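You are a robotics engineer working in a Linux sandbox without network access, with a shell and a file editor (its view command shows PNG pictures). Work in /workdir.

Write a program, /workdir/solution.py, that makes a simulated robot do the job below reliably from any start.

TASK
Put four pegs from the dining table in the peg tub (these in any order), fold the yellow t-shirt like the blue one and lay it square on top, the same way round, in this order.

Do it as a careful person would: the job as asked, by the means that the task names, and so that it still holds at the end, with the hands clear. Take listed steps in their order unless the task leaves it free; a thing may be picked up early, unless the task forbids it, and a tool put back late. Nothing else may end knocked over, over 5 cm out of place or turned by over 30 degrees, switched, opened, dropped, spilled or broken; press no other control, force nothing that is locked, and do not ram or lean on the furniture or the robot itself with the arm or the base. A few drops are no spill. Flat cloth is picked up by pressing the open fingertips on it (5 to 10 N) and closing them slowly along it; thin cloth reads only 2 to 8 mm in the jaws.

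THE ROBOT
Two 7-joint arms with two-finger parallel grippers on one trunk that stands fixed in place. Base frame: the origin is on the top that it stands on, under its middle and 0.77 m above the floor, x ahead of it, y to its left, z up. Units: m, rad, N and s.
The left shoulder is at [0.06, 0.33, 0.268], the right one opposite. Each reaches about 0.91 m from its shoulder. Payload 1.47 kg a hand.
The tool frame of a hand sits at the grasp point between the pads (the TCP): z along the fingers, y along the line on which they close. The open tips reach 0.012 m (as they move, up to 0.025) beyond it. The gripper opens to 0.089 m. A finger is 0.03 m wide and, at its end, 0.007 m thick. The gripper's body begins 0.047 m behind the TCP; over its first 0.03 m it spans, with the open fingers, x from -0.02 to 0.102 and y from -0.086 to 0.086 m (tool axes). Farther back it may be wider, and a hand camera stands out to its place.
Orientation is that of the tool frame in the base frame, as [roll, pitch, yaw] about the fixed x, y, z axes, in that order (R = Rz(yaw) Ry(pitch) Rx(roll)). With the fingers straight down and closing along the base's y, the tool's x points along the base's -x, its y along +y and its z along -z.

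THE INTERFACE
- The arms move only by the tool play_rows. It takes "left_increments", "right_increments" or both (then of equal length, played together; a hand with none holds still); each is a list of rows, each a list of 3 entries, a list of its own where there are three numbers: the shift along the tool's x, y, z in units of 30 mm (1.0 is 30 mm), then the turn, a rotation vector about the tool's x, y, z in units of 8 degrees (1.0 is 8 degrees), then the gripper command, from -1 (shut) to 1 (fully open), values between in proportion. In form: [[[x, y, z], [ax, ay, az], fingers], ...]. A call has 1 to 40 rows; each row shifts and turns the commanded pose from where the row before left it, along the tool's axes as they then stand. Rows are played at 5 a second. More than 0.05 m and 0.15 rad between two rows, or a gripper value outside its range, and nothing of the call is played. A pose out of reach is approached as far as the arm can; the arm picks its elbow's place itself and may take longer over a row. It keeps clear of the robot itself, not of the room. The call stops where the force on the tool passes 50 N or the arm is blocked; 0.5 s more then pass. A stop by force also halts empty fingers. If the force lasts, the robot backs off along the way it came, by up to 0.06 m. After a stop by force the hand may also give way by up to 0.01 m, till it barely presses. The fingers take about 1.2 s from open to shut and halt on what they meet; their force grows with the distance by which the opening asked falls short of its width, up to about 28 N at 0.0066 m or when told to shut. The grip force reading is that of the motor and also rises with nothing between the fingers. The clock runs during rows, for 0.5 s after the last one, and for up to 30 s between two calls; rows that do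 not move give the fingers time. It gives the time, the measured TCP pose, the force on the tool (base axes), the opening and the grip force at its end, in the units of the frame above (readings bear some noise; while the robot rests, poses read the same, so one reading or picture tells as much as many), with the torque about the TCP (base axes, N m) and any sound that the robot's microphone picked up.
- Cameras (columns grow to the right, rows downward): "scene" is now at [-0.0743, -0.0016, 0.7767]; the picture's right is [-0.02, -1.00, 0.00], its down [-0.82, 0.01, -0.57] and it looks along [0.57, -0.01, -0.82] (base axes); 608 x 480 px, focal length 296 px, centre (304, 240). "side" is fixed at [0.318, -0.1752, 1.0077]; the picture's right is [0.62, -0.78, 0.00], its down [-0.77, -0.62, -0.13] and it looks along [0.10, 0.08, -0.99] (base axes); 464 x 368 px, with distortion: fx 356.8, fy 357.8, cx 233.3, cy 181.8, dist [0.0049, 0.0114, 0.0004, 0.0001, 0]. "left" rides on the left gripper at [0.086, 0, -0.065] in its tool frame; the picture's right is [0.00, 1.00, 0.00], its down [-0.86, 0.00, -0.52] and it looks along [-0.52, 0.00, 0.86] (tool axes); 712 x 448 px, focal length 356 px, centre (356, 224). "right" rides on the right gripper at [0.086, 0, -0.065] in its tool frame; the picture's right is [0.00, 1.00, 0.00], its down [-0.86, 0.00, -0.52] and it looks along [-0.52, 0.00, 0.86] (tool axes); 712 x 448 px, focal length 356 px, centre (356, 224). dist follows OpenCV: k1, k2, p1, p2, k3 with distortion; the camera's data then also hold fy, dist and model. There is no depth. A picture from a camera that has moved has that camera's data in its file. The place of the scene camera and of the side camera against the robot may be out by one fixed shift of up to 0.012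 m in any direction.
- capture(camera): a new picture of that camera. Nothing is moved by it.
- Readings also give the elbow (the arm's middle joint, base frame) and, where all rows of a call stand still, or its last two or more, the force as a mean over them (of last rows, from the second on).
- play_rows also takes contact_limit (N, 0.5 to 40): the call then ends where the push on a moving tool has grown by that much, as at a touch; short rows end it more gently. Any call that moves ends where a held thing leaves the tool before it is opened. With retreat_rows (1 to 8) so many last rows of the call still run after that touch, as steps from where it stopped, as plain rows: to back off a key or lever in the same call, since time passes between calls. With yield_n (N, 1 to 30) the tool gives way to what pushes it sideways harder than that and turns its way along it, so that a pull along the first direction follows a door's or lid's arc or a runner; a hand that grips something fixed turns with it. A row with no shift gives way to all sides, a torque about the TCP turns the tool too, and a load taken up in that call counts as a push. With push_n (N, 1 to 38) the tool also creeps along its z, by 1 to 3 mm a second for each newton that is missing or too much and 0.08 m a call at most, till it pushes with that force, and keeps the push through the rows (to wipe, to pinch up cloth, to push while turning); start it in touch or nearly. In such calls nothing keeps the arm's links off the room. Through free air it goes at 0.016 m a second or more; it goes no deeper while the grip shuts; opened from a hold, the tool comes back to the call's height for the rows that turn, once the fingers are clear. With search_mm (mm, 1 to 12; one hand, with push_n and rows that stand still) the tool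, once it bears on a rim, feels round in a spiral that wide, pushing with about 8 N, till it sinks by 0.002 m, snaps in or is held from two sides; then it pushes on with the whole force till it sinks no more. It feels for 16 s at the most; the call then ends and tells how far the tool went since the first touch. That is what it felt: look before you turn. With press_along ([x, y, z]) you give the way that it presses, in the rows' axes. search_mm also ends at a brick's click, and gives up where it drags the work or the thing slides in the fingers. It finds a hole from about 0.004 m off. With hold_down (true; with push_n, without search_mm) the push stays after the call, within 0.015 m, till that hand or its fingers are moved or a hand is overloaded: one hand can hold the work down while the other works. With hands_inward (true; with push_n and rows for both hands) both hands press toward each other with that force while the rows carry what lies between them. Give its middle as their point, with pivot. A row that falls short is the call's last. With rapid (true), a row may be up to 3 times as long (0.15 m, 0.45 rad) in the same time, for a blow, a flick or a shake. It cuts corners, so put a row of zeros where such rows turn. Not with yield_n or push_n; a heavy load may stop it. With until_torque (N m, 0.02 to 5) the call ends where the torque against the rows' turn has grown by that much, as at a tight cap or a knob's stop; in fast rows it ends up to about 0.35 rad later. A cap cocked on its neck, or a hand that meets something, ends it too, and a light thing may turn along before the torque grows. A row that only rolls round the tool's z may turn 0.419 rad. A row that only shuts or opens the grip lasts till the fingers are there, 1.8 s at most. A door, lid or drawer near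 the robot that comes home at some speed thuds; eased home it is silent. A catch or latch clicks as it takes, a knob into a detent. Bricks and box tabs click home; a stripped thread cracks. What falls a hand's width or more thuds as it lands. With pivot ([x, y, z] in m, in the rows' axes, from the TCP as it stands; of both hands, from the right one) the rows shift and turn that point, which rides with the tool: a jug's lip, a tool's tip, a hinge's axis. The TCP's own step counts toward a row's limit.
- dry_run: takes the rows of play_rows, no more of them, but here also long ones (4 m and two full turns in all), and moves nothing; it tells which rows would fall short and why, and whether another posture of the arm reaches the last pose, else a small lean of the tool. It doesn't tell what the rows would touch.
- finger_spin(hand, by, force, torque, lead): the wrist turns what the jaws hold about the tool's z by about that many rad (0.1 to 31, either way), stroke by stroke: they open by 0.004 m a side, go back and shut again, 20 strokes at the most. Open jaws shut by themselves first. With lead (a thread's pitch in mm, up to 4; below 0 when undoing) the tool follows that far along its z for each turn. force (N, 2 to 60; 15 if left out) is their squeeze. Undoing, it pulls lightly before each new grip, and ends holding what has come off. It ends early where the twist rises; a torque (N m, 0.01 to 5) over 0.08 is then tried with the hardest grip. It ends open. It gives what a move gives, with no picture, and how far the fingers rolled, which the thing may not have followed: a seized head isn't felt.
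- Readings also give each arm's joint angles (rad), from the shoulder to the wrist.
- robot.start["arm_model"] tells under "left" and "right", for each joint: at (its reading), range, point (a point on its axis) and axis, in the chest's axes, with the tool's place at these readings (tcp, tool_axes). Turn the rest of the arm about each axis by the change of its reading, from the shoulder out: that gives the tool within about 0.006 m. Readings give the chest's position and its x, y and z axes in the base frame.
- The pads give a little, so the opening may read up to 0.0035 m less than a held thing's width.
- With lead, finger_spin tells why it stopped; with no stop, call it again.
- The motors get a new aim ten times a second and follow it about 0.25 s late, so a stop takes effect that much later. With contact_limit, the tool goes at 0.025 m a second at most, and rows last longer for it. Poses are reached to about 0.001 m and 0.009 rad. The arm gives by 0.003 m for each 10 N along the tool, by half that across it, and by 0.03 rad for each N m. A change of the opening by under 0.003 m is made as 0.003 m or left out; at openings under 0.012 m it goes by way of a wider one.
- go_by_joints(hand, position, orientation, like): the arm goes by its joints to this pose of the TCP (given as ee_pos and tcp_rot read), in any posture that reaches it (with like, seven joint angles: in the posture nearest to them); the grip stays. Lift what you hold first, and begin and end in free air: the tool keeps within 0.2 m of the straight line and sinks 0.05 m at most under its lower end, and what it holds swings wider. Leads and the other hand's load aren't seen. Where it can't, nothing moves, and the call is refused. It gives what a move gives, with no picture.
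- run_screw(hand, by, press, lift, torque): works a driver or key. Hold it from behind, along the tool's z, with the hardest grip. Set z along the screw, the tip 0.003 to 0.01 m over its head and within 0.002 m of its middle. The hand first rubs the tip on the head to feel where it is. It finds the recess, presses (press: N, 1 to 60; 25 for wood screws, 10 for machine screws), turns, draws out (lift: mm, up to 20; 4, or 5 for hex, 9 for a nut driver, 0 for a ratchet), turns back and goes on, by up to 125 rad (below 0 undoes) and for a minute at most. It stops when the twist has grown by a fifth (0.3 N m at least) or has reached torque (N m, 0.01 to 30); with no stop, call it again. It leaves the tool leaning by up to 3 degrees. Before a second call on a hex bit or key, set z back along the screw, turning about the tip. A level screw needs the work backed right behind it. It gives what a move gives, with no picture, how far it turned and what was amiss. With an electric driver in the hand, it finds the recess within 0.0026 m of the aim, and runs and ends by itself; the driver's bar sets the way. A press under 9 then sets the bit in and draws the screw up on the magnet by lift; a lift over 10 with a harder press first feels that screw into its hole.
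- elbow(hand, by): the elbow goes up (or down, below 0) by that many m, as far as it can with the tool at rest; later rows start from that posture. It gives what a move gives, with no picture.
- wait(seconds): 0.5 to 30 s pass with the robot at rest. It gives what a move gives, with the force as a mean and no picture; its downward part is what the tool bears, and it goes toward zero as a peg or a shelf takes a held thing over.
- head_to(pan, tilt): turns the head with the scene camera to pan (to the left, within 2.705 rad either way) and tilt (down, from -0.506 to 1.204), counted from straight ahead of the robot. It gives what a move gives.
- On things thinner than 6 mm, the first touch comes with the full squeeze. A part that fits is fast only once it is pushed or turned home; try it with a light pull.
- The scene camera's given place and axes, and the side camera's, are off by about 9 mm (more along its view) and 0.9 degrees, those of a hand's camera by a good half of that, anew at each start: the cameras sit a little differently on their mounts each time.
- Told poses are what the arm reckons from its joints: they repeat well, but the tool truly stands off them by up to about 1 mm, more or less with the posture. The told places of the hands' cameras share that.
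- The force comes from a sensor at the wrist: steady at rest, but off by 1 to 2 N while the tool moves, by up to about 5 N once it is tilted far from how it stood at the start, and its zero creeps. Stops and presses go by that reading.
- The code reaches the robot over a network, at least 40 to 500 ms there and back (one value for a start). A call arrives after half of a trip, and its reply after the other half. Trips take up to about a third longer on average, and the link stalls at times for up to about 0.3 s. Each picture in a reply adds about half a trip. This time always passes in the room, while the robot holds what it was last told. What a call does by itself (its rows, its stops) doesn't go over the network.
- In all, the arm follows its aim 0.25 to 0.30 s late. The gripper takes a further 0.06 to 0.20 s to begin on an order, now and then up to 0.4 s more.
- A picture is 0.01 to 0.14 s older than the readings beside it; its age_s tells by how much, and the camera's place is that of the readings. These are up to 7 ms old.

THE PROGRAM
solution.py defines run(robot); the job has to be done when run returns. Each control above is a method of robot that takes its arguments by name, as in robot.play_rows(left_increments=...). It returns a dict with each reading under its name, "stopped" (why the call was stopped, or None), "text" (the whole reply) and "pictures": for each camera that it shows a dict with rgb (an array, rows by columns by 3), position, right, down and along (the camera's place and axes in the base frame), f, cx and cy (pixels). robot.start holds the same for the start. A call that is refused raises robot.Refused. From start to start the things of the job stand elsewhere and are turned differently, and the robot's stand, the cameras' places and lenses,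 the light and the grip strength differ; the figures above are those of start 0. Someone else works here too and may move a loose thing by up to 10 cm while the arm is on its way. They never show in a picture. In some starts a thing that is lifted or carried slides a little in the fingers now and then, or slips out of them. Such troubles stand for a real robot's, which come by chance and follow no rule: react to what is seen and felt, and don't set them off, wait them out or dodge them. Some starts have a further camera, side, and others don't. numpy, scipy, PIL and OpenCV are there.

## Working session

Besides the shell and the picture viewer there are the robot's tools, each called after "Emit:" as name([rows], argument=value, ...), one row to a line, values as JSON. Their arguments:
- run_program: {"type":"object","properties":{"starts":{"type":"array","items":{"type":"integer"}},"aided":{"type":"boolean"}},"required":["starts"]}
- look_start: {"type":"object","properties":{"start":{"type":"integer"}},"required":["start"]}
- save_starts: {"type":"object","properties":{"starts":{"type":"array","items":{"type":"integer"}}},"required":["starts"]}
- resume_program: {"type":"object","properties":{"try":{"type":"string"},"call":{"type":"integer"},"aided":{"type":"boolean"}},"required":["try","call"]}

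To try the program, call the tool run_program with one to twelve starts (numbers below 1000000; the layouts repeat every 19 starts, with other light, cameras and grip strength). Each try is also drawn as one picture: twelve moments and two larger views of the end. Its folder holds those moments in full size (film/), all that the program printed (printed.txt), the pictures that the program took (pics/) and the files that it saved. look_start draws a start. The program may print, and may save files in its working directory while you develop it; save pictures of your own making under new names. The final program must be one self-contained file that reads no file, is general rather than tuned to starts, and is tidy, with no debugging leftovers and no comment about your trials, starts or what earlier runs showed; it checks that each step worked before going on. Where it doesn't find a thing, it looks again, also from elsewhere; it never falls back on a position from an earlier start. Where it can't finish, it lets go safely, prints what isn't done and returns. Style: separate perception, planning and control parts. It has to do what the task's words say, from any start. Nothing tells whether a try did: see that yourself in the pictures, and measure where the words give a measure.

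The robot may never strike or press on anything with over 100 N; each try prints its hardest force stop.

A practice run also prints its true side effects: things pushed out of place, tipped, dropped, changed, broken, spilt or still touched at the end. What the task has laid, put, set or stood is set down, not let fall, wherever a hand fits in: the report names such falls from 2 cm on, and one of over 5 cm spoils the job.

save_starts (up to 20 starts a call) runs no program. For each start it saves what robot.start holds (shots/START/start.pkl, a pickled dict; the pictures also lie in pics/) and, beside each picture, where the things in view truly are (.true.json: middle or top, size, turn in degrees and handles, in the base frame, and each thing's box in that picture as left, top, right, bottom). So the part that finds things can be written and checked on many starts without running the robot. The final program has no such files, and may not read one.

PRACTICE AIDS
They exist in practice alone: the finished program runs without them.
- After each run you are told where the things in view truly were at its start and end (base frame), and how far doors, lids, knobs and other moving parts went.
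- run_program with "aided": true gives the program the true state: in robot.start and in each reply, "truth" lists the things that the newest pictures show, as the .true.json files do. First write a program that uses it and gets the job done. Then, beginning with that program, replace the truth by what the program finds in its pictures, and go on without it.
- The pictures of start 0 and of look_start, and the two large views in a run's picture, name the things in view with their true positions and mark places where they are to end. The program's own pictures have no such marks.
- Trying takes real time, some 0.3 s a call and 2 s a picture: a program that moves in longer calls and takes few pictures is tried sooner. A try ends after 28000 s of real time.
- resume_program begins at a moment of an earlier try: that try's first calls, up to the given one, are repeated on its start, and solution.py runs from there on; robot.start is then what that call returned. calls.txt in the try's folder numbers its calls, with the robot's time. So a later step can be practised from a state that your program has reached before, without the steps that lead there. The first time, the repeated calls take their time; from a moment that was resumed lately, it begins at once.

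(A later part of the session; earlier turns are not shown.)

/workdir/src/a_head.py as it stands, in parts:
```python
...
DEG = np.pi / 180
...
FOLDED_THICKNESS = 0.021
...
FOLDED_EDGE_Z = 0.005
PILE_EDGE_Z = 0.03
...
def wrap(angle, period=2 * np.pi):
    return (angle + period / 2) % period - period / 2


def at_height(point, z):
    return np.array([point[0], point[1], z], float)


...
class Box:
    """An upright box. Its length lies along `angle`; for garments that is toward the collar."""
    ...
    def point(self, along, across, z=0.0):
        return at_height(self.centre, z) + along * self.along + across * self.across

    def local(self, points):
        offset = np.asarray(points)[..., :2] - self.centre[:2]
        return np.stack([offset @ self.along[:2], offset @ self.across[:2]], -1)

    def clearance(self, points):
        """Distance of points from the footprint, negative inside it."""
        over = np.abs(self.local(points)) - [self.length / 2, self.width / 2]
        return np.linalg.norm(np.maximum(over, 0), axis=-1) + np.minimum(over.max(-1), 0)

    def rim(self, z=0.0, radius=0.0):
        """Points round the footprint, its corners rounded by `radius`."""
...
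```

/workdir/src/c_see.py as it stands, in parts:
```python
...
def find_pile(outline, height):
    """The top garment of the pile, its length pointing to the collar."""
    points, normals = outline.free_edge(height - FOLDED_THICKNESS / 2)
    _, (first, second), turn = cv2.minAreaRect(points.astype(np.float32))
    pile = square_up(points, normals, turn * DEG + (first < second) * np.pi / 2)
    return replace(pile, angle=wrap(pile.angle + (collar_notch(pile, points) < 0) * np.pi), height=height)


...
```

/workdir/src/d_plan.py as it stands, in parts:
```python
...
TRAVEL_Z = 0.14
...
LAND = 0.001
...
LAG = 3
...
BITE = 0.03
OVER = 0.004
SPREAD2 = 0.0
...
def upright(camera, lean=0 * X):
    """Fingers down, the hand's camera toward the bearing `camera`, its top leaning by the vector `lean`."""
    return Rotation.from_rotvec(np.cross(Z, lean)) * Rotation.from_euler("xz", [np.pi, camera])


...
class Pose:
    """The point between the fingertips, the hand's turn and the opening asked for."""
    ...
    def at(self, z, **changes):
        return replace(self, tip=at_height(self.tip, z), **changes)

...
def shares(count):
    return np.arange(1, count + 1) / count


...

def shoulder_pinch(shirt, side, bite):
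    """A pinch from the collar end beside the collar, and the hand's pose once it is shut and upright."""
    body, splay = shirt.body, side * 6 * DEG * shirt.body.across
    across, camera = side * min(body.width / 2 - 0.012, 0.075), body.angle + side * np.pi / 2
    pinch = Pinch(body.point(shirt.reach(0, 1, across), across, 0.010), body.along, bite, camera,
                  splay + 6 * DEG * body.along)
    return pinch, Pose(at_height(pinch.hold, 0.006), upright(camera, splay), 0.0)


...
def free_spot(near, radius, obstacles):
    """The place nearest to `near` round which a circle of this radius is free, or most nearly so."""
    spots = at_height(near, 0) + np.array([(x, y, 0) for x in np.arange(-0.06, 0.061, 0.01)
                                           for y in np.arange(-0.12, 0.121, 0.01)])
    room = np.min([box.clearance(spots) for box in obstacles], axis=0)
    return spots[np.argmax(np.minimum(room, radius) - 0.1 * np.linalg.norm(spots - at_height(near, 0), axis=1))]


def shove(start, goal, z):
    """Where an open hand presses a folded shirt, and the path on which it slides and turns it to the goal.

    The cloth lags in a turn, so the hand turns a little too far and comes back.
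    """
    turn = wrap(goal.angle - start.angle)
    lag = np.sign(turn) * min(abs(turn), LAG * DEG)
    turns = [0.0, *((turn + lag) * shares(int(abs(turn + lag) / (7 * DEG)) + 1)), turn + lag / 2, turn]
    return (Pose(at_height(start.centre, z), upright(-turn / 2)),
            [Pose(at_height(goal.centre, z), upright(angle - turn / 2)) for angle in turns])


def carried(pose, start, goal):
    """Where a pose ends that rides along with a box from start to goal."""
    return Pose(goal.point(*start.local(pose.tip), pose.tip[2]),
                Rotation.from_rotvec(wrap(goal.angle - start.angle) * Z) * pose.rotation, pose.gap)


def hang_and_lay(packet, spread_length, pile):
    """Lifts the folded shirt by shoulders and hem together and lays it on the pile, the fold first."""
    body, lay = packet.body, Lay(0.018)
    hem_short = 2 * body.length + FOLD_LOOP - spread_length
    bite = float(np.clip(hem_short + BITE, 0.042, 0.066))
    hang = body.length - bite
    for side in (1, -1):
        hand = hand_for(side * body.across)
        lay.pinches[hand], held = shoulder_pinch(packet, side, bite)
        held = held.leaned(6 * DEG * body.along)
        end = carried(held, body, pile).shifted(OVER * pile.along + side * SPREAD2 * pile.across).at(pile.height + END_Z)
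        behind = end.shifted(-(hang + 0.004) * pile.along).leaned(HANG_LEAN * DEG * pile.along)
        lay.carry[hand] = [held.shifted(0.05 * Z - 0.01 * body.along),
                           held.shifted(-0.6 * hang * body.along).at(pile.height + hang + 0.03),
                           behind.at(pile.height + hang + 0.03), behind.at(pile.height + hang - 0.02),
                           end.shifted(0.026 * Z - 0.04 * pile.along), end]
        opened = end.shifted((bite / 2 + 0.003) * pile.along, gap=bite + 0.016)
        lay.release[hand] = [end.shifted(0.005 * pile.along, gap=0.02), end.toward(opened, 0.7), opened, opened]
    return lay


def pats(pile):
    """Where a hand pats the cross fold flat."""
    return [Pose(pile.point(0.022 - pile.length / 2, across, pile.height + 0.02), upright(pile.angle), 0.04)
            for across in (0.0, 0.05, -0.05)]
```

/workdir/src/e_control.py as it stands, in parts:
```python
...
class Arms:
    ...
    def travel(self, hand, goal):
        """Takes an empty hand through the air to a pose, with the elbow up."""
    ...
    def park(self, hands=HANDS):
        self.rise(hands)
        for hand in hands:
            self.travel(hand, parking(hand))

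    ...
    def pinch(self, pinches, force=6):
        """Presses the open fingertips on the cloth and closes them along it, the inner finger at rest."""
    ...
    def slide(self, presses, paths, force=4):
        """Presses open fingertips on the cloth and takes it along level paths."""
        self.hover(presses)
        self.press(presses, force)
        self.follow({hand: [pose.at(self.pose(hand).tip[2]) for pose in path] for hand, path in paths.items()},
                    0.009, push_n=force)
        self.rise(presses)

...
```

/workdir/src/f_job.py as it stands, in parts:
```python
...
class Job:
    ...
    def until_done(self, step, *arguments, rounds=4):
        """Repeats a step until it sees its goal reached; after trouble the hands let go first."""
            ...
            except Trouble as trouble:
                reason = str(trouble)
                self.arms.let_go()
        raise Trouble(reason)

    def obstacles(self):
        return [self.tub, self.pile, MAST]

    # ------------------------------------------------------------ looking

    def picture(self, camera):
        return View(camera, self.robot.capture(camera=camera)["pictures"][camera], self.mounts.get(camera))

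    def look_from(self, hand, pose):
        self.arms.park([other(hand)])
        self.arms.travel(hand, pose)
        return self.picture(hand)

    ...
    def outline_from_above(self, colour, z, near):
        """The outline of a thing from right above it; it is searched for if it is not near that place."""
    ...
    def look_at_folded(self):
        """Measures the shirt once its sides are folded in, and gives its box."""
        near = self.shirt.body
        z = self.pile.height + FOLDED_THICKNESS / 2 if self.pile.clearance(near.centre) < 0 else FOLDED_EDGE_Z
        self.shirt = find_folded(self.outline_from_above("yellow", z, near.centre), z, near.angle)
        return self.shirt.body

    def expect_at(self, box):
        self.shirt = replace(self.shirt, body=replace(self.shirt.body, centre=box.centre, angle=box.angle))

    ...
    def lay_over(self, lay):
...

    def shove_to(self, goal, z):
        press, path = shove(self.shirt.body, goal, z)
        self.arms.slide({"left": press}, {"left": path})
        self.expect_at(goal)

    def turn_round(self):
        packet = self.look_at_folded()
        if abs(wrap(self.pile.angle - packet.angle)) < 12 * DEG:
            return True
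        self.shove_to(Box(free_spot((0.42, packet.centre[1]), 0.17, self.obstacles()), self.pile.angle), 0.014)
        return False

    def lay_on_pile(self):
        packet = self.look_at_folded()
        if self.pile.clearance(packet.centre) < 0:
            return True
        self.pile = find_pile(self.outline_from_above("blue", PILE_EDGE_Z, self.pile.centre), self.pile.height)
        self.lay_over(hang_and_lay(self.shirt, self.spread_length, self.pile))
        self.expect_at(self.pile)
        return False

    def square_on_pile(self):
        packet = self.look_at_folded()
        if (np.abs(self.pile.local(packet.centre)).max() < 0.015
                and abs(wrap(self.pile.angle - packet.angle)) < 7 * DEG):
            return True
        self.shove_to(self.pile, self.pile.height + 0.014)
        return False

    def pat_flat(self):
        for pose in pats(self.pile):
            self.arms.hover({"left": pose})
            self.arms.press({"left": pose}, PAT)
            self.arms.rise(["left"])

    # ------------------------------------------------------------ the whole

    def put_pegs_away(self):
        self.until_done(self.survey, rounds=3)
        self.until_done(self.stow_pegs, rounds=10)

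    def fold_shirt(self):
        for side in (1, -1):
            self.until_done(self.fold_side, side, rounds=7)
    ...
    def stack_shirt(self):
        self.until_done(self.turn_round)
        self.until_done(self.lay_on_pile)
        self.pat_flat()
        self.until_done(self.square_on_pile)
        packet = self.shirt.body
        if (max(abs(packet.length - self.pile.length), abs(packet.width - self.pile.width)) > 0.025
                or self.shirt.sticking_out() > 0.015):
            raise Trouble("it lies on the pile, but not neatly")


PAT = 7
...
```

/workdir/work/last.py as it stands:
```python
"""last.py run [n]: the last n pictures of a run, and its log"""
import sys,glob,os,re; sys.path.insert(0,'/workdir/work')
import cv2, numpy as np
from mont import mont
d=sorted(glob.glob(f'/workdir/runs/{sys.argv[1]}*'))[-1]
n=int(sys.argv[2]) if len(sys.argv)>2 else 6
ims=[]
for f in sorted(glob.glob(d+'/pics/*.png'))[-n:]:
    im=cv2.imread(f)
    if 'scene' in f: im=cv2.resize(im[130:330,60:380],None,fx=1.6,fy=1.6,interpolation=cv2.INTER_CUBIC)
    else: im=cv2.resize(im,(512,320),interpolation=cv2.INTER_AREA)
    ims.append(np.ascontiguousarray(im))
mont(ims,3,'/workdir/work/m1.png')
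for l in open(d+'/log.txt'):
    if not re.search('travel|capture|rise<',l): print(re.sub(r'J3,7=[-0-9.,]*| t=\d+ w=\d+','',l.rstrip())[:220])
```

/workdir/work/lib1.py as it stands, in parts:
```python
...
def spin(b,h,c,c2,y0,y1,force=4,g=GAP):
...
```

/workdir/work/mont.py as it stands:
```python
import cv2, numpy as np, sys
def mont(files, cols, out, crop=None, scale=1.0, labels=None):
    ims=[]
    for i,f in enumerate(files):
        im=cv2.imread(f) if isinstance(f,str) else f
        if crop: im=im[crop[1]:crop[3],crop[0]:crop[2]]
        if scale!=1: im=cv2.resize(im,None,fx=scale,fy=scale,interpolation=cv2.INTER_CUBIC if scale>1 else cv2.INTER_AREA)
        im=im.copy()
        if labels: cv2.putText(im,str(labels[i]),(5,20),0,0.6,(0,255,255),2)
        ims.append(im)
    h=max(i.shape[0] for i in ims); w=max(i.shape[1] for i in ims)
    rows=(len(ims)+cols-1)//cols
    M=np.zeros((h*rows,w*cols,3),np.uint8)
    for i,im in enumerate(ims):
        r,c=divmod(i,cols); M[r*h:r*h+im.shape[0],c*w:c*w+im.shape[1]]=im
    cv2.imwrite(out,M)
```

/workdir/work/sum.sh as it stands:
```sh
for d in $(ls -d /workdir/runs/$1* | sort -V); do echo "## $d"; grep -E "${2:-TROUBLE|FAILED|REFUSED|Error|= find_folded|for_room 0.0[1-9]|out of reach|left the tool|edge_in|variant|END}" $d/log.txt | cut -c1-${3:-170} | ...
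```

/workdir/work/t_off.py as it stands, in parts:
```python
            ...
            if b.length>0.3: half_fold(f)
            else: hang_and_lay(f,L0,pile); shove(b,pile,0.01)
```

```bash
cd /workdir; python3 work/last.py 021 6
```

```text
=== STAGE stack_shirt after call 0
  = find_folded ShirtBox(0.4222,-0.0079 a4.3 L0.2200 W0.1820 H0.000)
    profile [91 91 93 93 93 91 90 89] [90 92 93 93 92 91 90 90] out 0.002
    truth {'centre': [0.414, -0.006, 0.013], 'top_z': 0.038, 'own_corners': [[0.515, 0.027, 0.015], [0.515, -0.027, 0.009], [0.429, 0.031, 0.02], [0.402, 0.031, 0.009]], 'lies_open': 0.26, 'neck': [0.52, 0.001, 0.008]}
  = find_pile Box(0.2909,0.2752 a2.3 L0.2214 W0.1783 H0.037)
#9 press<pinch<lay_over l[0.491 0.074 0.037] F[0. 0. 0.] g0.0548/0.1  r[ 0.508 -0.079  0.038] F[-0. -0. -0.] g0.0548/0.0 
#10 press<pinch<lay_over l[0.49  0.073 0.027] F[0. 1. 4.] g0.0552/1.0  r[ 0.507 -0.077  0.026] F[-0. -2.  6.] g0.0552/1.0 
#11 pinch<lay_over<lay_on_pile l[0.464 0.07  0.031] F[-0.  1.  8.] g0.0084/24.0  r[ 0.48  -0.078  0.031] F[-2. -0. 10.] g0.0088/24.3 
#12 carry<lay_over<lay_on_pile l[0.172 0.348 0.207] F[-0. -0. -0.] g0.0084/23.4  r[0.184 0.194 0.203] F[-0.  0. -0.] g0.0084/24.5 
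#14 carry<lay_over<lay_on_pile l[0.341 0.354 0.084] F[-0. -1. -0.] g0.0084/23.3  r[0.351 0.198 0.083] F[-0.  0. -0.] g0.0084/25.1 
#17 lay_over<lay_on_pile<stack_shirt l[0.368 0.356 0.079] F[-0.  0. -0.] g0.0672/0.0  r[0.379 0.201 0.079] F[ 0. -0. -0.] g0.0664/0.0 
  = find_folded ShirtBox(0.2912,0.2748 a2.4 L0.2218 W0.1802 H0.000)
    profile [95 94 91 90 90 90 90 90] [95 94 91 91 90 90 89 88] out 0.005
    truth {'centre': [0.282, 0.276, 0.055], 'top_z': 0.078, 'own_corners': [[0.385, 0.306, 0.058], [0.383, 0.251, 0.05], [0.3, 0.32, 0.057], [0.273, 0.311, 0.05]], 'lies_open': 0.26, 'neck': [0.388, 0.281, 0.048]}
END 29
```

View /workdir/work/m1.png

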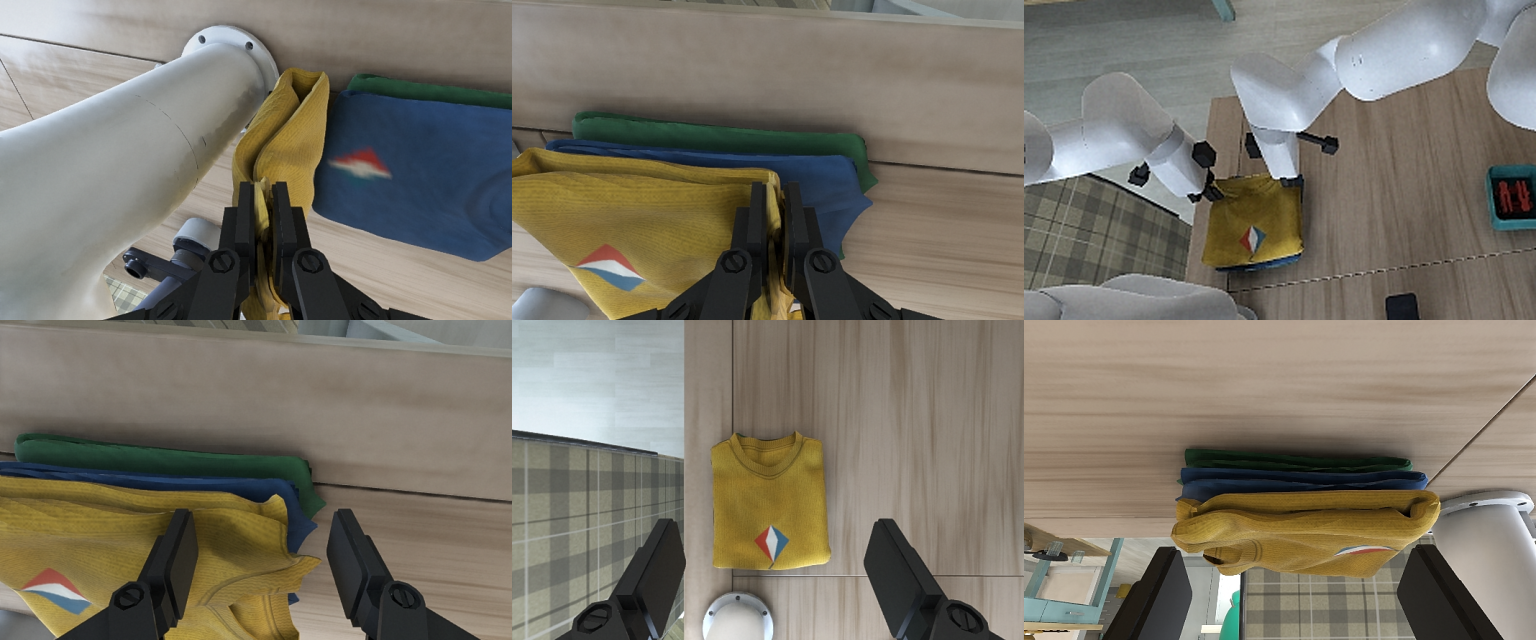

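```bash
cd /workdir && python3 - <<'EOF'
import sys; sys.path.insert(0,'/workdir/work')
from ed import sub
p='src/f_job.py'; s=open(p).read()
a=s.index('    def shove_to('); b=s.index('    # ------------------------------------------------------------ the whole')
s=s[:a]+'''    def turn_round(self):
        packet = self.look_at_folded()
        if abs(wrap(self.pile.angle - packet.angle)) < 12 * DEG:
            return True
        goal = Box(free_spot((0.42, packet.centre[1]), 0.17, self.obstacles()), self.pile.angle)
        press, path = spin(packet, goal)
        self.arms.slide({"left": press}, {"left": path})
        self.expect_at(goal)
        return False

    def lay_on_pile(self):
        packet = self.look_at_folded()
        if misplacement(packet, self.pile) < 0.02:
            return True
        base = self.surface_under(packet)
        if not base:
            self.pile = find_pile(self.outline_from_above("blue", PILE_EDGE_Z, self.pile.centre), self.pile.height)
        self.lay_over(hang_and_lay(self.shirt, base, self.spread_length, self.pile))
        self.expect_at(self.pile)
        self.arms.park(["right"])
        for pose in pats(self.pile):
            self.arms.travel("left", pose.at(TRAVEL_Z))
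            self.arms.press({"left": pose}, PAT)
        return False

'''+s[b:]
s=s.replace('''        self.until_done(self.lay_on_pile)
        self.pat_flat()
        self.until_done(self.square_on_pile)
''','''        self.until_done(self.lay_on_pile)
''')
s=s.replace('''        z = self.pile.height + FOLDED_THICKNESS / 2 if self.pile.clearance(near.centre) < 0 else FOLDED_EDGE_Z
''','''        z = self.pile.height + FOLDED_THICKNESS / 2 if self.surface_under(near) else FOLDED_EDGE_Z
''')
s=s.replace('''    # ------------------------------------------------------------ looking
''','''    def surface_under(self, box):
        return self.pile.height if self.pile.clearance(box.centre) < 0 else 0.0

    # ------------------------------------------------------------ looking
''')
open(p,'w').write(s)
p='src/d_plan.py'; s=open(p).read()
a=s.index('def shove('); b=s.index('def carried(')
s=s[:a]+'''def spin(start, goal):
    """Where an open hand presses a folded shirt, and the path on which it slides and turns it to the goal.

    The cloth lags in a turn, so the hand turns a little too far and comes back.
    """
    turn = wrap(goal.angle - start.angle)
    too_far = turn + np.sign(turn) * LAG * DEG
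    turns = [0.0, *(too_far * shares(int(abs(too_far) / (7 * DEG)) + 1)), turn]
    return (Pose(at_height(start.centre, 0.014), upright(-turn / 2)),
            [Pose(at_height(goal.centre, 0.014), upright(angle - turn / 2)) for angle in turns])


def misplacement(box, goal):
    """How far the box's edges are from where they would be if it lay square on the goal."""
    corners = replace(goal, length=box.length, width=box.width).rim()
    return float(np.abs(goal.local(box.rim()) - goal.local(corners)).max())


'''+s[b:]
s=s.replace('def hang_and_lay(packet, spread_length, pile):','def hang_and_lay(packet, base, spread_length, pile):')
s=s.replace('''        lay.pinches[hand], held = shoulder_pinch(packet, side, bite)
''','''        lay.pinches[hand], held = shoulder_pinch(packet, side, bite, base)
''')
s=s.replace('''def shoulder_pinch(shirt, side, bite):
    """A pinch from the collar end beside the collar, and the hand's pose once it is shut and upright."""''','''def shoulder_pinch(shirt, side, bite, base=0.0):
    """A pinch from the collar end beside the collar, and the hand's pose once it is shut and upright.

    On the table the outer finger dips to the lowest layer; on the pile (at height `base`) it stays level.
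    """''')
s=s.replace('''across, 0.010), body.along, bite, camera,
                  splay + 6 * DEG * body.along)
    return pinch, Pose(at_height(pinch.hold, 0.006), upright(camera, splay), 0.0)''','''across, base + 0.010), body.along, bite, camera,
                  splay + (2 if base else 6) * DEG * body.along)
    return pinch, Pose(at_height(pinch.hold, base + 0.006), upright(camera, splay), 0.0)''')
a=s.index('def pats(')
s=s[:a]+'''def pats(pile):
    """Where a hand pats the shirt on the pile flat: along the cross fold and on the shoulders."""
    fold, shoulders = 0.022 - pile.length / 2, pile.length / 2 - 0.035
    return [Pose(pile.point(along, across, pile.height + 0.02), upright(pile.angle), 0.04)
            for along, across in ((fold, 0.0), (fold, 0.05), (fold, -0.05), (shoulders, -0.055), (shoulders, 0.055))[:NPAT]]
'''
s=s.replace('LAG = 3\n','LAG = 3\nNPAT = 5\n').replace('OVER = 0.004','OVER = 0.006')
open(p,'w').write(s)
EOF
cat > work/var.py <<'EOF'
{0:'NPAT=3',1:'LAG=3',3:'LAG=3',4:'SPREAD2=0.003',5:'NPAT=3',7:'SPREAD2=0.003;LAND=-0.003',9:'LAND=-0.003',12:'PAT=10',13:'PAT=10',14:'LAND=-0.003',16:'NPAT=3',18:'PAT=4'}
EOF
python3 work/build.py var=work/var.py; sed -i 's/hang_and_lay(f,L0,pile); shove(b,pile,0.01)/hang_and_lay(f,0.0,L0,pile); spin(b,pile); pats(pile); print(misplacement(b,pile))/' work/t_off.py;  python3 work/t_off.py 16 | tail -3
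```

```text
1346 lines
0.35023733241098143
 folded [0.374 0.336 0.   ] 2.5 0.23 0.21 0.005 [np.float64(-0.004), np.float64(-0.005)]
0.020895665217719142
```

Emit:
run_program(starts=[19,22,23,24,26,28,31,33,35,37,39,44], aided=true)

```text
start 19: the program ran to its end; ended at 458 s after 213 calls; force stops 0; side effects: none; picture: runs/022_start19/film.png
truly, at the start (base frame, m): peg middle [0.68, -0.358, 0.008], turned 27.0 degrees; line tub top [0.329, -0.211, 0.004], turned 96.0 degrees; peg middle [0.564, -0.305, 0.008], turned -77.0 degrees; peg middle [0.684, -0.21, 0.008], turned -173.0 degrees; peg middle [0.371, -0.33, 0.008], turned 70.0 degrees; yellow t-shirt middle [0.507, 0.03, 0.002], its own corners (two of the hem, then the upper outer ends) [[0.276, -0.136, 0.002], [0.275, 0.197, 0.002], [0.622, 0.283, 0.003], [0.622, -0.222, 0.003]], the middle of its top edge [0.71, 0.03, 0.002], 100% lying open; peg tub middle [0.329, -0.211, 0.028], turned 96.0 degrees; folded blue t-shirt middle [0.4, 0.335, 0.031], turned -89.0 degrees; folded green t-shirt middle [0.406, 0.341, 0.01], turned -92.0 degrees
truly, at the end (base frame, m): peg middle [0.35, -0.212, 0.012], turned 95.0 degrees; line tub top [0.329, -0.212, 0.004], turned 96.0 degrees; peg middle [0.312, -0.215, 0.012], turned 97.0 degrees; peg middle [0.327, -0.19, 0.028], turned -176.0 degrees; peg middle [0.332, -0.228, 0.028], turned 7.0 degrees; yellow t-shirt middle [0.384, 0.34, 0.052], its own corners (two of the hem, then the upper outer ends) [[0.489, 0.367, 0.05], [0.486, 0.311, 0.05], [0.403, 0.394, 0.061], [0.38, 0.389, 0.05]], the middle of its top edge [0.491, 0.347, 0.047], 27% lying open; folded blue t-shirt middle [0.403, 0.335, 0.031], turned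 -89.0 degrees; folded green t-shirt middle [0.406, 0.341, 0.01], turned -92.0 degrees; peg tub middle [0.329, -0.212, 0.028], turned 96.0 degrees

start 22: the program ran to its end; ended at 352 s after 195 calls; force stops 0; side effects: none; picture: runs/022_start22/film.png
truly, at the start (base frame, m): peg middle [0.575, -0.259, 0.008], turned 178.0 degrees; line tub top [0.354, -0.204, 0.004], turned 97.0 degrees; peg middle [0.25, -0.251, 0.008], turned 80.0 degrees; peg middle [0.41, -0.323, 0.008], turned 108.0 degrees; peg middle [0.49, -0.317, 0.008], turned -12.0 degrees; yellow t-shirt middle [0.457, 0.03, 0.002], its own corners (two of the hem, then the upper outer ends) [[0.226, -0.137, 0.002], [0.226, 0.196, 0.002], [0.572, 0.282, 0.003], [0.572, -0.222, 0.003]], the middle of its top edge [0.66, 0.03, 0.002], 100% lying open; peg tub middle [0.354, -0.204, 0.028], turned 97.0 degrees
truly, at the end (base frame, m): peg middle [0.375, -0.201, 0.012], turned -82.0 degrees; line tub top [0.354, -0.204, 0.004], turned 97.0 degrees; peg middle [0.339, -0.207, 0.012], turned 97.0 degrees; peg middle [0.352, -0.184, 0.028], turned -176.0 degrees; peg middle [0.356, -0.223, 0.028], turned 7.0 degrees; yellow t-shirt middle [0.334, 0.343, 0.054], its own corners (two of the hem, then the upper outer ends) [[0.433, 0.385, 0.05], [0.434, 0.315, 0.051], [0.358, 0.388, 0.063], [0.345, 0.365, 0.046]], the middle of its top edge [0.432, 0.354, 0.046], 26% lying open; folded blue t-shirt middle [0.349, 0.345, 0.031], turned -87.0 degrees; folded green t-shirt middle [0.354, 0.351, 0.01], turned -90.0 degrees; peg tub middle [0.354, -0.204, 0.028], turned 97.0 degrees

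start 23: the program ran to its end; ended at 398 s after 213 calls; force stops 0; side effects: none; picture: runs/022_start23/film.png
truly, at the start (base frame, m): peg middle [0.128, -0.001, 0.008], turned 15.0 degrees; line tub top [0.223, -0.213, 0.004], turned 85.0 degrees; peg middle [0.455, -0.348, 0.008], turned -87.0 degrees; peg middle [0.599, -0.307, 0.008], turned 111.0 degrees; peg middle [0.35, -0.319, 0.008], turned 70.0 degrees; yellow t-shirt middle [0.457, 0.03, 0.002], its own corners (two of the hem, then the upper outer ends) [[0.226, -0.137, 0.002], [0.226, 0.196, 0.002], [0.572, 0.282, 0.003], [0.572, -0.222, 0.003]], the middle of its top edge [0.66, 0.03, 0.002], 100% lying open; peg tub middle [0.223, -0.213, 0.028], turned 85.0 degrees; folded blue t-shirt middle [0.351, 0.343, 0.031], turned -87.0 degrees
truly, at the end (base frame, m): peg middle [0.247, -0.215, 0.012], turned 83.0 degrees; line tub top [0.223, -0.213, 0.004], turned 85.0 degrees; peg middle [0.205, -0.212, 0.012], turned -94.0 degrees; peg middle [0.227, -0.192, 0.028], turned -5.0 degrees; peg middle [0.219, -0.23, 0.028], turned -2.0 degrees; yellow t-shirt middle [0.336, 0.346, 0.053], its own corners (two of the hem, then the upper outer ends) [[0.438, 0.379, 0.05], [0.441, 0.321, 0.051], [0.355, 0.393, 0.058], [0.344, 0.385, 0.05]], the middle of its top edge [0.443, 0.356, 0.05], 28% lying open; folded blue t-shirt middle [0.351, 0.343, 0.031], turned -87.0 degrees; folded green t-shirt middle [0.356, 0.35, 0.01], turned -89.0 degrees; peg tub middle [0.223, -0.213, 0.028], turned 85.0 degrees

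start 24: the program ran to its end; ended at 378 s after 223 calls; force stops 0; side effects: none; picture: runs/022_start24/film.png
truly, at the start (base frame, m): peg middle [0.565, -0.303, 0.008], turned -3.0 degrees; line tub top [0.266, -0.263, 0.004], turned 91.0 degrees; peg middle [0.649, -0.225, 0.008], turned 76.0 degrees; peg middle [0.488, -0.381, 0.008], turned 154.0 degrees; peg middle [0.39, -0.282, 0.008], turned 46.0 degrees; yellow t-shirt middle [0.457, -0.02, 0.002], its own corners (two of the hem, then the upper outer ends) [[0.226, -0.187, 0.002], [0.226, 0.146, 0.002], [0.572, 0.232, 0.003], [0.572, -0.272, 0.003]], the middle of its top edge [0.66, -0.02, 0.002], 100% lying open; folded blue t-shirt middle [0.343, 0.275, 0.031], turned -89.0 degrees; folded green t-shirt middle [0.348, 0.282, 0.01], turned -91.0 degrees
truly, at the end (base frame, m): peg middle [0.293, -0.26, 0.012], turned 92.0 degrees; line tub top [0.266, -0.263, 0.004], turned 91.0 degrees; peg middle [0.251, -0.265, 0.012], turned 89.0 degrees; peg middle [0.268, -0.243, 0.028], turned 2.0 degrees; peg middle [0.269, -0.281, 0.028], turned -178.0 degrees; yellow t-shirt middle [0.331, 0.278, 0.052], its own corners (two of the hem, then the upper outer ends) [[0.437, 0.303, 0.049], [0.442, 0.239, 0.048], [0.349, 0.325, 0.055], [0.32, 0.29, 0.046]], the middle of its top edge [0.436, 0.287, 0.051], 28% lying open; folded blue t-shirt middle [0.344, 0.275, 0.031], turned -89.0 degrees; folded green t-shirt middle [0.349, 0.282, 0.01], turned -91.0 degrees; peg tub middle [0.266, -0.263, 0.028], turned 91.0 degrees

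start 26: the program ran to its end; ended at 350 s after 205 calls; force stops 0; side effects: none; picture: runs/022_start26/film.png
truly, at the start (base frame, m): peg middle [0.663, -0.365, 0.008], turned -154.0 degrees; line tub top [0.419, -0.264, 0.004], turned 95.0 degrees; peg middle [0.462, -0.404, 0.008], turned 94.0 degrees; peg middle [0.577, -0.382, 0.008], turned -44.0 degrees; peg middle [0.224, -0.116, 0.008], turned -85.0 degrees; yellow t-shirt middle [0.507, -0.02, 0.002], its own corners (two of the hem, then the upper outer ends) [[0.276, -0.186, 0.002], [0.275, 0.147, 0.002], [0.622, 0.233, 0.003], [0.622, -0.272, 0.003]], the middle of its top edge [0.71, -0.02, 0.002], 100% lying open; peg tub middle [0.419, -0.264, 0.028], turned 95.0 degrees; folded blue t-shirt middle [0.41, 0.281, 0.031], turned -88.0 degrees; folded green t-shirt middle [0.416, 0.287, 0.01], turned -90.0 degrees
truly, at the end (base frame, m): peg middle [0.441, -0.262, 0.012], turned -83.0 degrees; line tub top [0.419, -0.264, 0.004], turned 95.0 degrees; peg middle [0.404, -0.264, 0.012], turned 95.0 degrees; peg middle [0.417, -0.244, 0.028], turned -178.0 degrees; peg middle [0.421, -0.282, 0.028], turned -175.0 degrees; yellow t-shirt middle [0.396, 0.286, 0.054], its own corners (two of the hem, then the upper outer ends) [[0.492, 0.322, 0.047], [0.498, 0.252, 0.045], [0.409, 0.321, 0.059], [0.391, 0.31, 0.046]], the middle of its top edge [0.499, 0.289, 0.044], 27% lying open; folded blue t-shirt middle [0.411, 0.281, 0.031], turned -88.0 degrees; folded green t-shirt middle [0.416, 0.287, 0.01], turned -90.0 degrees; peg tub middle [0.419, -0.264, 0.028], turned 95.0 degrees

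start 28: the program ran to its end; ended at 405 s after 213 calls; force stops 0; side effects: none; picture: runs/022_start28/film.png
truly, at the start (base frame, m): peg middle [0.337, -0.357, 0.008], turned 90.0 degrees; line tub top [0.305, -0.202, 0.004], turned 92.0 degrees; peg middle [0.431, -0.265, 0.008], turned 107.0 degrees; peg middle [0.159, -0.089, 0.008], turned 63.0 degrees; peg middle [0.626, -0.257, 0.008], turned -109.0 degrees; yellow t-shirt middle [0.457, 0.03, 0.002], its own corners (two of the hem, then the upper outer ends) [[0.226, -0.136, 0.002], [0.225, 0.197, 0.002], [0.572, 0.283, 0.003], [0.572, -0.222, 0.003]], the middle of its top edge [0.66, 0.03, 0.002], 100% lying open; peg tub middle [0.305, -0.202, 0.028], turned 92.0 degrees
truly, at the end (base frame, m): peg middle [0.329, -0.201, 0.012], turned -86.0 degrees; line tub top [0.306, -0.203, 0.004], turned 92.0 degrees; peg middle [0.292, -0.204, 0.012], turned -87.0 degrees; peg middle [0.306, -0.184, 0.028], turned 3.0 degrees; peg middle [0.308, -0.222, 0.028], turned -177.0 degrees; yellow t-shirt middle [0.338, 0.336, 0.053], its own corners (two of the hem, then the upper outer ends) [[0.446, 0.372, 0.049], [0.445, 0.309, 0.052], [0.358, 0.38, 0.059], [0.323, 0.379, 0.051]], the middle of its top edge [0.443, 0.342, 0.049], 27% lying open; folded blue t-shirt middle [0.358, 0.336, 0.031], turned -87.0 degrees; folded green t-shirt middle [0.362, 0.342, 0.01], turned -90.0 degrees; peg tub middle [0.306, -0.203, 0.028], turned 92.0 degrees

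start 31: the program ran to its end; ended at 350 s after 203 calls; force stops 0; side effects: none; picture: runs/022_start31/film.png
truly, at the start (base frame, m): peg middle [0.329, -0.363, 0.008], turned 82.0 degrees; line tub top [0.317, -0.219, 0.004], turned 95.0 degrees; peg middle [0.559, -0.317, 0.008], turned 135.0 degrees; peg middle [0.647, -0.243, 0.008], turned 178.0 degrees; peg middle [0.478, -0.265, 0.008], turned -65.0 degrees; yellow t-shirt middle [0.457, 0.03, 0.002], its own corners (two of the hem, then the upper outer ends) [[0.226, -0.136, 0.002], [0.225, 0.197, 0.002], [0.572, 0.283, 0.003], [0.572, -0.222, 0.003]], the middle of its top edge [0.66, 0.03, 0.002], 100% lying open; peg tub middle [0.317, -0.219, 0.028], turned 95.0 degrees
truly, at the end (base frame, m): peg middle [0.339, -0.217, 0.012], turned -84.0 degrees; line tub top [0.317, -0.22, 0.004], turned 96.0 degrees; peg middle [0.299, -0.223, 0.012], turned -85.0 degrees; peg middle [0.316, -0.199, 0.028], turned 8.0 degrees; peg middle [0.315, -0.237, 0.028], turned 6.0 degrees; yellow t-shirt middle [0.328, 0.339, 0.052], its own corners (two of the hem, then the upper outer ends) [[0.431, 0.377, 0.047], [0.429, 0.302, 0.049], [0.35, 0.379, 0.056], [0.324, 0.321, 0.046]], the middle of its top edge [0.441, 0.34, 0.043], 29% lying open; folded blue t-shirt middle [0.346, 0.337, 0.031], turned -90.0 degrees; folded green t-shirt middle [0.351, 0.343, 0.01], turned -92.0 degrees; peg tub middle [0.317, -0.22, 0.028], turned 96.0 degrees

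start 33: the program ran to its end; ended at 592 s after 288 calls; force stops 0; side effects: none; picture: runs/022_start33/film.png
truly, at the start (base frame, m): peg middle [0.422, -0.195, 0.008], turned 92.0 degrees; line tub top [0.219, -0.21, 0.004], turned 78.0 degrees; peg middle [0.566, -0.272, 0.008], turned 170.0 degrees; peg middle [0.414, -0.335, 0.008], turned 76.0 degrees; peg middle [0.539, -0.373, 0.008], turned 158.0 degrees; yellow t-shirt middle [0.457, 0.03, 0.002], its own corners (two of the hem, then the upper outer ends) [[0.226, -0.136, 0.002], [0.225, 0.197, 0.002], [0.572, 0.283, 0.003], [0.572, -0.222, 0.003]], the middle of its top edge [0.66, 0.03, 0.002], 100% lying open; folded blue t-shirt middle [0.345, 0.322, 0.031], turned -89.0 degrees; peg tub middle [0.219, -0.21, 0.028], turned 78.0 degrees; folded green t-shirt middle [0.35, 0.328, 0.01], turned -91.0 degrees
truly, at the end (base frame, m): peg middle [0.241, -0.215, 0.012], turned 75.0 degrees; line tub top [0.22, -0.21, 0.004], turned 78.0 degrees; peg middle [0.203, -0.208, 0.012], turned -101.0 degrees; peg middle [0.224, -0.188, 0.028], turned 168.0 degrees; peg middle [0.215, -0.227, 0.028], turned -8.0 degrees; yellow t-shirt middle [0.329, 0.314, 0.056], its own corners (two of the hem, then the upper outer ends) [[0.384, 0.314, 0.052], [0.446, 0.282, 0.051], [0.351, 0.358, 0.088], [0.187, 0.284, 0.001]], the middle of its top edge [0.407, 0.252, 0.062], 29% lying open; folded blue t-shirt middle [0.346, 0.322, 0.031], turned -89.0 degrees; folded green t-shirt middle [0.351, 0.329, 0.01], turned -91.0 degrees; peg tub middle [0.22, -0.21, 0.028], turned 78.0 degrees
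Not done: laying it square on the blue one (the left hand fell short).

start 35: the program ran to its end; ended at 356 s after 203 calls; force stops 0; side effects: none; picture: runs/022_start35/film.png
truly, at the start (base frame, m): peg middle [0.387, -0.34, 0.008], turned 91.0 degrees; line tub top [0.58, -0.319, 0.004], turned -79.0 degrees; peg middle [0.312, -0.24, 0.008], turned 99.0 degrees; peg middle [0.43, -0.212, 0.008], turned 99.0 degrees; peg middle [0.442, -0.358, 0.008], turned 79.0 degrees; yellow t-shirt middle [0.457, 0.03, 0.002], its own corners (two of the hem, then the upper outer ends) [[0.226, -0.137, 0.002], [0.226, 0.196, 0.002], [0.572, 0.282, 0.003], [0.572, -0.222, 0.003]], the middle of its top edge [0.66, 0.03, 0.002], 100% lying open; peg tub middle [0.58, -0.319, 0.028], turned -79.0 degrees; folded blue t-shirt middle [0.368, 0.354, 0.031], turned -90.0 degrees; folded green t-shirt middle [0.374, 0.36, 0.01], turned -92.0 degrees
truly, at the end (base frame, m): peg middle [0.603, -0.314, 0.012], turned 98.0 degrees; line tub top [0.58, -0.319, 0.004], turned -79.0 degrees; peg middle [0.565, -0.322, 0.012], turned -79.0 degrees; peg middle [0.576, -0.299, 0.028], turned 13.0 degrees; peg middle [0.583, -0.336, 0.028], turned 12.0 degrees; yellow t-shirt middle [0.351, 0.359, 0.053], its own corners (two of the hem, then the upper outer ends) [[0.454, 0.402, 0.047], [0.453, 0.323, 0.049], [0.367, 0.402, 0.055], [0.332, 0.385, 0.047]], the middle of its top edge [0.461, 0.354, 0.044], 27% lying open; folded blue t-shirt middle [0.369, 0.354, 0.031], turned -90.0 degrees; folded green t-shirt middle [0.374, 0.36, 0.01], turned -92.0 degrees; peg tub middle [0.58, -0.319, 0.028], turned -79.0 degrees

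start 37: the program ran to its end; ended at 401 s after 213 calls; force stops 0; side effects: none; picture: runs/022_start37/film.png
truly, at the start (base frame, m): peg middle [0.618, -0.384, 0.008], turned -27.0 degrees; line tub top [0.291, -0.269, 0.004], turned 95.0 degrees; peg middle [0.384, -0.393, 0.008], turned 78.0 degrees; peg middle [0.519, -0.305, 0.008], turned 58.0 degrees; peg middle [0.7, -0.289, 0.008], turned 9.0 degrees; yellow t-shirt middle [0.507, -0.02, 0.002], its own corners (two of the hem, then the upper outer ends) [[0.276, -0.186, 0.002], [0.275, 0.147, 0.002], [0.622, 0.233, 0.003], [0.622, -0.272, 0.003]], the middle of its top edge [0.71, -0.02, 0.002], 100% lying open; folded blue t-shirt middle [0.393, 0.275, 0.031], turned -89.0 degrees; folded green t-shirt middle [0.398, 0.282, 0.01], turned -91.0 degrees; peg tub middle [0.291, -0.269, 0.028], turned 95.0 degrees
truly, at the end (base frame, m): peg middle [0.315, -0.27, 0.012], turned 92.0 degrees; line tub top [0.292, -0.27, 0.004], turned 95.0 degrees; peg middle [0.276, -0.273, 0.012], turned 94.0 degrees; peg middle [0.291, -0.251, 0.028], turned 6.0 degrees; peg middle [0.293, -0.289, 0.028], turned 4.0 degrees; yellow t-shirt middle [0.379, 0.282, 0.052], its own corners (two of the hem, then the upper outer ends) [[0.478, 0.312, 0.049], [0.481, 0.239, 0.046], [0.399, 0.328, 0.063], [0.385, 0.325, 0.051]], the middle of its top edge [0.49, 0.28, 0.043], 28% lying open; folded blue t-shirt middle [0.394, 0.275, 0.031], turned -89.0 degrees; peg tub middle [0.292, -0.27, 0.028], turned 95.0 degrees; folded green t-shirt middle [0.399, 0.282, 0.01], turned -91.0 degrees

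start 39: the program ran to its end; ended at 381 s after 211 calls; force stops 0; side effects: none; picture: runs/022_start39/film.png
truly, at the start (base frame, m): peg middle [0.57, -0.306, 0.008], turned -50.0 degrees; line tub top [0.227, -0.268, 0.004], turned 90.0 degrees; peg middle [0.396, -0.295, 0.008], turned 107.0 degrees; peg middle [0.132, -0.168, 0.008], turned 155.0 degrees; peg middle [0.471, -0.308, 0.008], turned -154.0 degrees; yellow t-shirt middle [0.407, -0.02, 0.002], its own corners (two of the hem, then the upper outer ends) [[0.176, -0.187, 0.002], [0.176, 0.146, 0.002], [0.522, 0.232, 0.003], [0.522, -0.272, 0.003]], the middle of its top edge [0.61, -0.02, 0.002], 100% lying open; peg tub middle [0.227, -0.268, 0.028], turned 90.0 degrees; folded blue t-shirt middle [0.293, 0.286, 0.031], turned -87.0 degrees
truly, at the end (base frame, m): peg middle [0.254, -0.268, 0.012], turned -88.0 degrees; line tub top [0.228, -0.268, 0.004], turned 89.0 degrees; peg middle [0.211, -0.27, 0.012], turned -88.0 degrees; peg middle [0.23, -0.25, 0.028], turned 4.0 degrees; peg middle [0.229, -0.286, 0.028], turned 0.0 degrees; yellow t-shirt middle [0.279, 0.292, 0.053], its own corners (two of the hem, then the upper outer ends) [[0.38, 0.324, 0.054], [0.385, 0.27, 0.051], [0.292, 0.345, 0.061], [0.262, 0.334, 0.051]], the middle of its top edge [0.385, 0.287, 0.049], 27% lying open; folded blue t-shirt middle [0.293, 0.286, 0.031], turned -87.0 degrees; folded green t-shirt middle [0.298, 0.292, 0.01], turned -90.0 degrees; peg tub middle [0.228, -0.268, 0.028], turned 89.0 degrees

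start 44: the program ran to its end; ended at 400 s after 212 calls; force stops 0; side effects: none; picture: runs/022_start44/film.png
truly, at the start (base frame, m): peg middle [0.65, -0.295, 0.008], turned 179.0 degrees; line tub top [0.291, -0.211, 0.004], turned 103.0 degrees; peg middle [0.616, -0.349, 0.008], turned -171.0 degrees; peg middle [0.404, -0.235, 0.008], turned 92.0 degrees; peg middle [0.467, -0.303, 0.008], turned -71.0 degrees; yellow t-shirt middle [0.457, 0.03, 0.002], its own corners (two of the hem, then the upper outer ends) [[0.226, -0.136, 0.002], [0.225, 0.197, 0.002], [0.572, 0.283, 0.003], [0.572, -0.222, 0.003]], the middle of its top edge [0.66, 0.03, 0.002], 100% lying open; peg tub middle [0.291, -0.211, 0.028], turned 103.0 degrees; folded blue t-shirt middle [0.364, 0.357, 0.031], turned -90.0 degrees; folded green t-shirt middle [0.37, 0.363, 0.01], turned -93.0 degrees
truly, at the end (base frame, m): peg middle [0.312, -0.205, 0.012], turned -74.0 degrees; line tub top [0.291, -0.211, 0.004], turned 103.0 degrees; peg middle [0.274, -0.213, 0.012], turned -78.0 degrees; peg middle [0.286, -0.19, 0.028], turned 16.0 degrees; peg middle [0.296, -0.227, 0.028], turned 13.0 degrees; yellow t-shirt middle [0.35, 0.362, 0.053], its own corners (two of the hem, then the upper outer ends) [[0.455, 0.39, 0.049], [0.455, 0.333, 0.048], [0.363, 0.408, 0.054], [0.338, 0.393, 0.05]], the middle of its top edge [0.452, 0.369, 0.047], 26% lying open; folded blue t-shirt middle [0.365, 0.357, 0.031], turned -90.0 degrees; folded green t-shirt middle [0.37, 0.363, 0.01], turned -93.0 degrees; peg tub middle [0.291, -0.211, 0.028], turned 103.0 degrees
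```

```bash
cd /workdir; sh work/sum.sh 022 "TROUBLE|FAILED|REFUSED|Error|for_room 0.0[1-9]|out of reach|left the tool|edge_in|variant" 150; for d in runs/022*; do grep -A2 "= find_folded" $d/log.txt | tail -3 | tr '\n' ' ' | sed "s/'own_corners.*'lies/'lies/; s/  */ /g; s/= find_folded ShirtBox//"; grep find_pile $d/log.txt | tail -1 | cut -c14-50; done; COLS=8 RES=0.0016 H=0.16 W=0.15 python3 work/tops.py 022 -3,-1
```

```text
## /workdir/runs/022_start19
start 13 variant PAT=10
  = slide_for_room 0.0200
## /workdir/runs/022_start22
start 5 variant NPAT=3
## /workdir/runs/022_start23
start 4 variant SPREAD2=0.003
  = slide_for_room 0.0150
## /workdir/runs/022_start24
start 1 variant LAG=3
  = slide_for_room 0.0150
## /workdir/runs/022_start26
start 18 variant PAT=4
## /workdir/runs/022_start28
start 14 variant LAND=-0.003
  = slide_for_room 0.0250
## /workdir/runs/022_start31
start 14 variant LAND=-0.003
## /workdir/runs/022_start33
start 5 variant NPAT=3
  = slide_for_room 0.0200
   !! right hand out of reach, approached as far as the arm can: row 24 (row 24: the arm would meet the other arm; short by 0.013 m and 0.087 rad)
   !! right hand out of reach, approached as far as the arm can: row 2 (row 2: the arm would meet the other arm; short by 0.01 m and 0.017 rad)
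  TROUBLE in lay_over the left hand fell short
  TROUBLE in until_done the left hand fell short
FAILED the left hand fell short
## /workdir/runs/022_start35
start 7 variant SPREAD2=0.003;LAND=-0.003
## /workdir/runs/022_start37
start 1 variant LAG=3
  = slide_for_room 0.0100
## /workdir/runs/022_start39
start 5 variant NPAT=3
  = slide_for_room 0.0100
## /workdir/runs/022_start44
start 9 variant LAND=-0.003
  = slide_for_room 0.0150
 (0.3935,0.3388 a2.1 L0.2253 W0.1854 H0.000) profile [94 93 92 92 93 95 96 94] [92 93 93 93 94 94 94 93] out 0.003 truth {'centre': [0.384, 0.34, 0.052], 'top_z': 0.073, 'lies_open': 0.27, 'neck': [0.491, 0.347, 0.047]}  Box(0.3985,0.3367 a1.0 L0.2207 W0.17
 (0.3394,0.3447 a4.8 L0.2186 W0.1838 H0.000) profile [92 92 93 94 93 92 92 91] [93 93 92 93 92 92 92 92] out 0.002 truth {'centre': [0.334, 0.343, 0.054], 'top_z': 0.076, 'lies_open': 0.26, 'neck': [0.432, 0.354, 0.046]}  Box(0.3465,0.3476 a3.6 L0.2215 W0.17
 (0.3453,0.3466 a4.9 L0.2281 W0.1895 H0.000) profile [97 96 94 95 95 96 97 93] [94 95 95 95 95 95 96 96] out 0.002 truth {'centre': [0.336, 0.346, 0.053], 'top_z': 0.071, 'lies_open': 0.28, 'neck': [0.443, 0.356, 0.05]}  Box(0.3491,0.3448 a4.1 L0.2206 W0.17
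 (0.3419,0.2767 a1.1 L0.2280 W0.1875 H0.000) profile [92 94 95 95 95 94 94 92] [93 94 95 95 95 94 94 93] out 0.001 truth {'centre': [0.331, 0.278, 0.052], 'top_z': 0.07, 'lies_open': 0.28, 'neck': [0.436, 0.287, 0.051]}  Box(0.3418,0.2762 a1.8 L0.2193 W0.17
 (0.4051,0.2850 a-1.2 L0.2262 W0.1904 H0.000) profile [95 97 97 97 96 95 91 87] [98 98 96 96 95 93 92 90] out 0.003 truth {'centre': [0.396, 0.286, 0.054], 'top_z': 0.079, 'lies_open': 0.27, 'neck': [0.499, 0.289, 0.044]}  Box(0.4088,0.2816 a2.2 L0.2200 W0.17
 (0.3474,0.3378 a4.2 L0.2252 W0.1866 H0.000) profile [93 94 94 94 94 95 94 90] [95 94 94 94 93 92 97 97] out 0.004 truth {'centre': [0.338, 0.336, 0.053], 'top_z': 0.074, 'lies_open': 0.27, 'neck': [0.443, 0.342, 0.049]}  Box(0.3551,0.3390 a3.7 L0.2210 W0.17
 (0.3374,0.3390 a0.3 L0.2260 W0.1975 H0.000) profile [ 95 98 99 101 101 99 95 89] [101 100 99 99 99 99 100 98] out 0.002 truth {'centre': [0.328, 0.339, 0.052], 'top_z': 0.073, 'lies_open': 0.29, 'neck': [0.441, 0.34, 0.043]}  Box(0.3427,0.3383 a1.3 L0.2212 W0.17
 (0.3210,0.3311 a-5.3 L0.2431 W0.1978 H0.000) profile [ 45 78 91 100 99 91 70 37] [ 82 98 100 99 100 100 99 99] out 0.006 truth {'centre': [0.312, 0.32, 0.055], 'top_z': 0.097, 'lies_open': 0.28, 'neck': [0.383, 0.255, 0.058]}  Box(0.3424,0.3226 a1.7 L0.2204 W0.17
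 (0.3623,0.3582 a1.0 L0.2260 W0.1939 H0.000) profile [93 96 98 98 99 99 95 85] [95 97 97 98 98 98 97 95] out 0.002 truth {'centre': [0.351, 0.359, 0.053], 'top_z': 0.072, 'lies_open': 0.27, 'neck': [0.461, 0.354, 0.044]}  Box(0.3640,0.3533 a0.7 L0.2208 W0.17
 (0.3875,0.2790 a-1.5 L0.2218 W0.1865 H0.000) profile [94 94 95 95 93 92 93 91] [95 94 94 94 94 93 92 93] out 0.002 truth {'centre': [0.379, 0.282, 0.052], 'top_z': 0.073, 'lies_open': 0.28, 'neck': [0.49, 0.28, 0.043]}  Box(0.3913,0.2757 a1.6 L0.2196 W0.17
 (0.2895,0.2905 a2.1 L0.2254 W0.1813 H0.000) profile [92 92 91 91 91 91 91 90] [91 91 92 92 91 90 91 91] out 0.002 truth {'centre': [0.279, 0.292, 0.053], 'top_z': 0.073, 'lies_open': 0.27, 'neck': [0.385, 0.287, 0.049]}  Box(0.2924,0.2863 a3.9 L0.2192 W0.17
 (0.3574,0.3595 a1.5 L0.2251 W0.1874 H0.000) profile [95 94 94 94 94 94 94 93] [92 94 95 95 95 94 92 89] out 0.002 truth {'centre': [0.35, 0.362, 0.053], 'top_z': 0.074, 'lies_open': 0.26, 'neck': [0.452, 0.369, 0.047]}  Box(0.3616,0.3575 a0.4 L0.2197 W0.17
```

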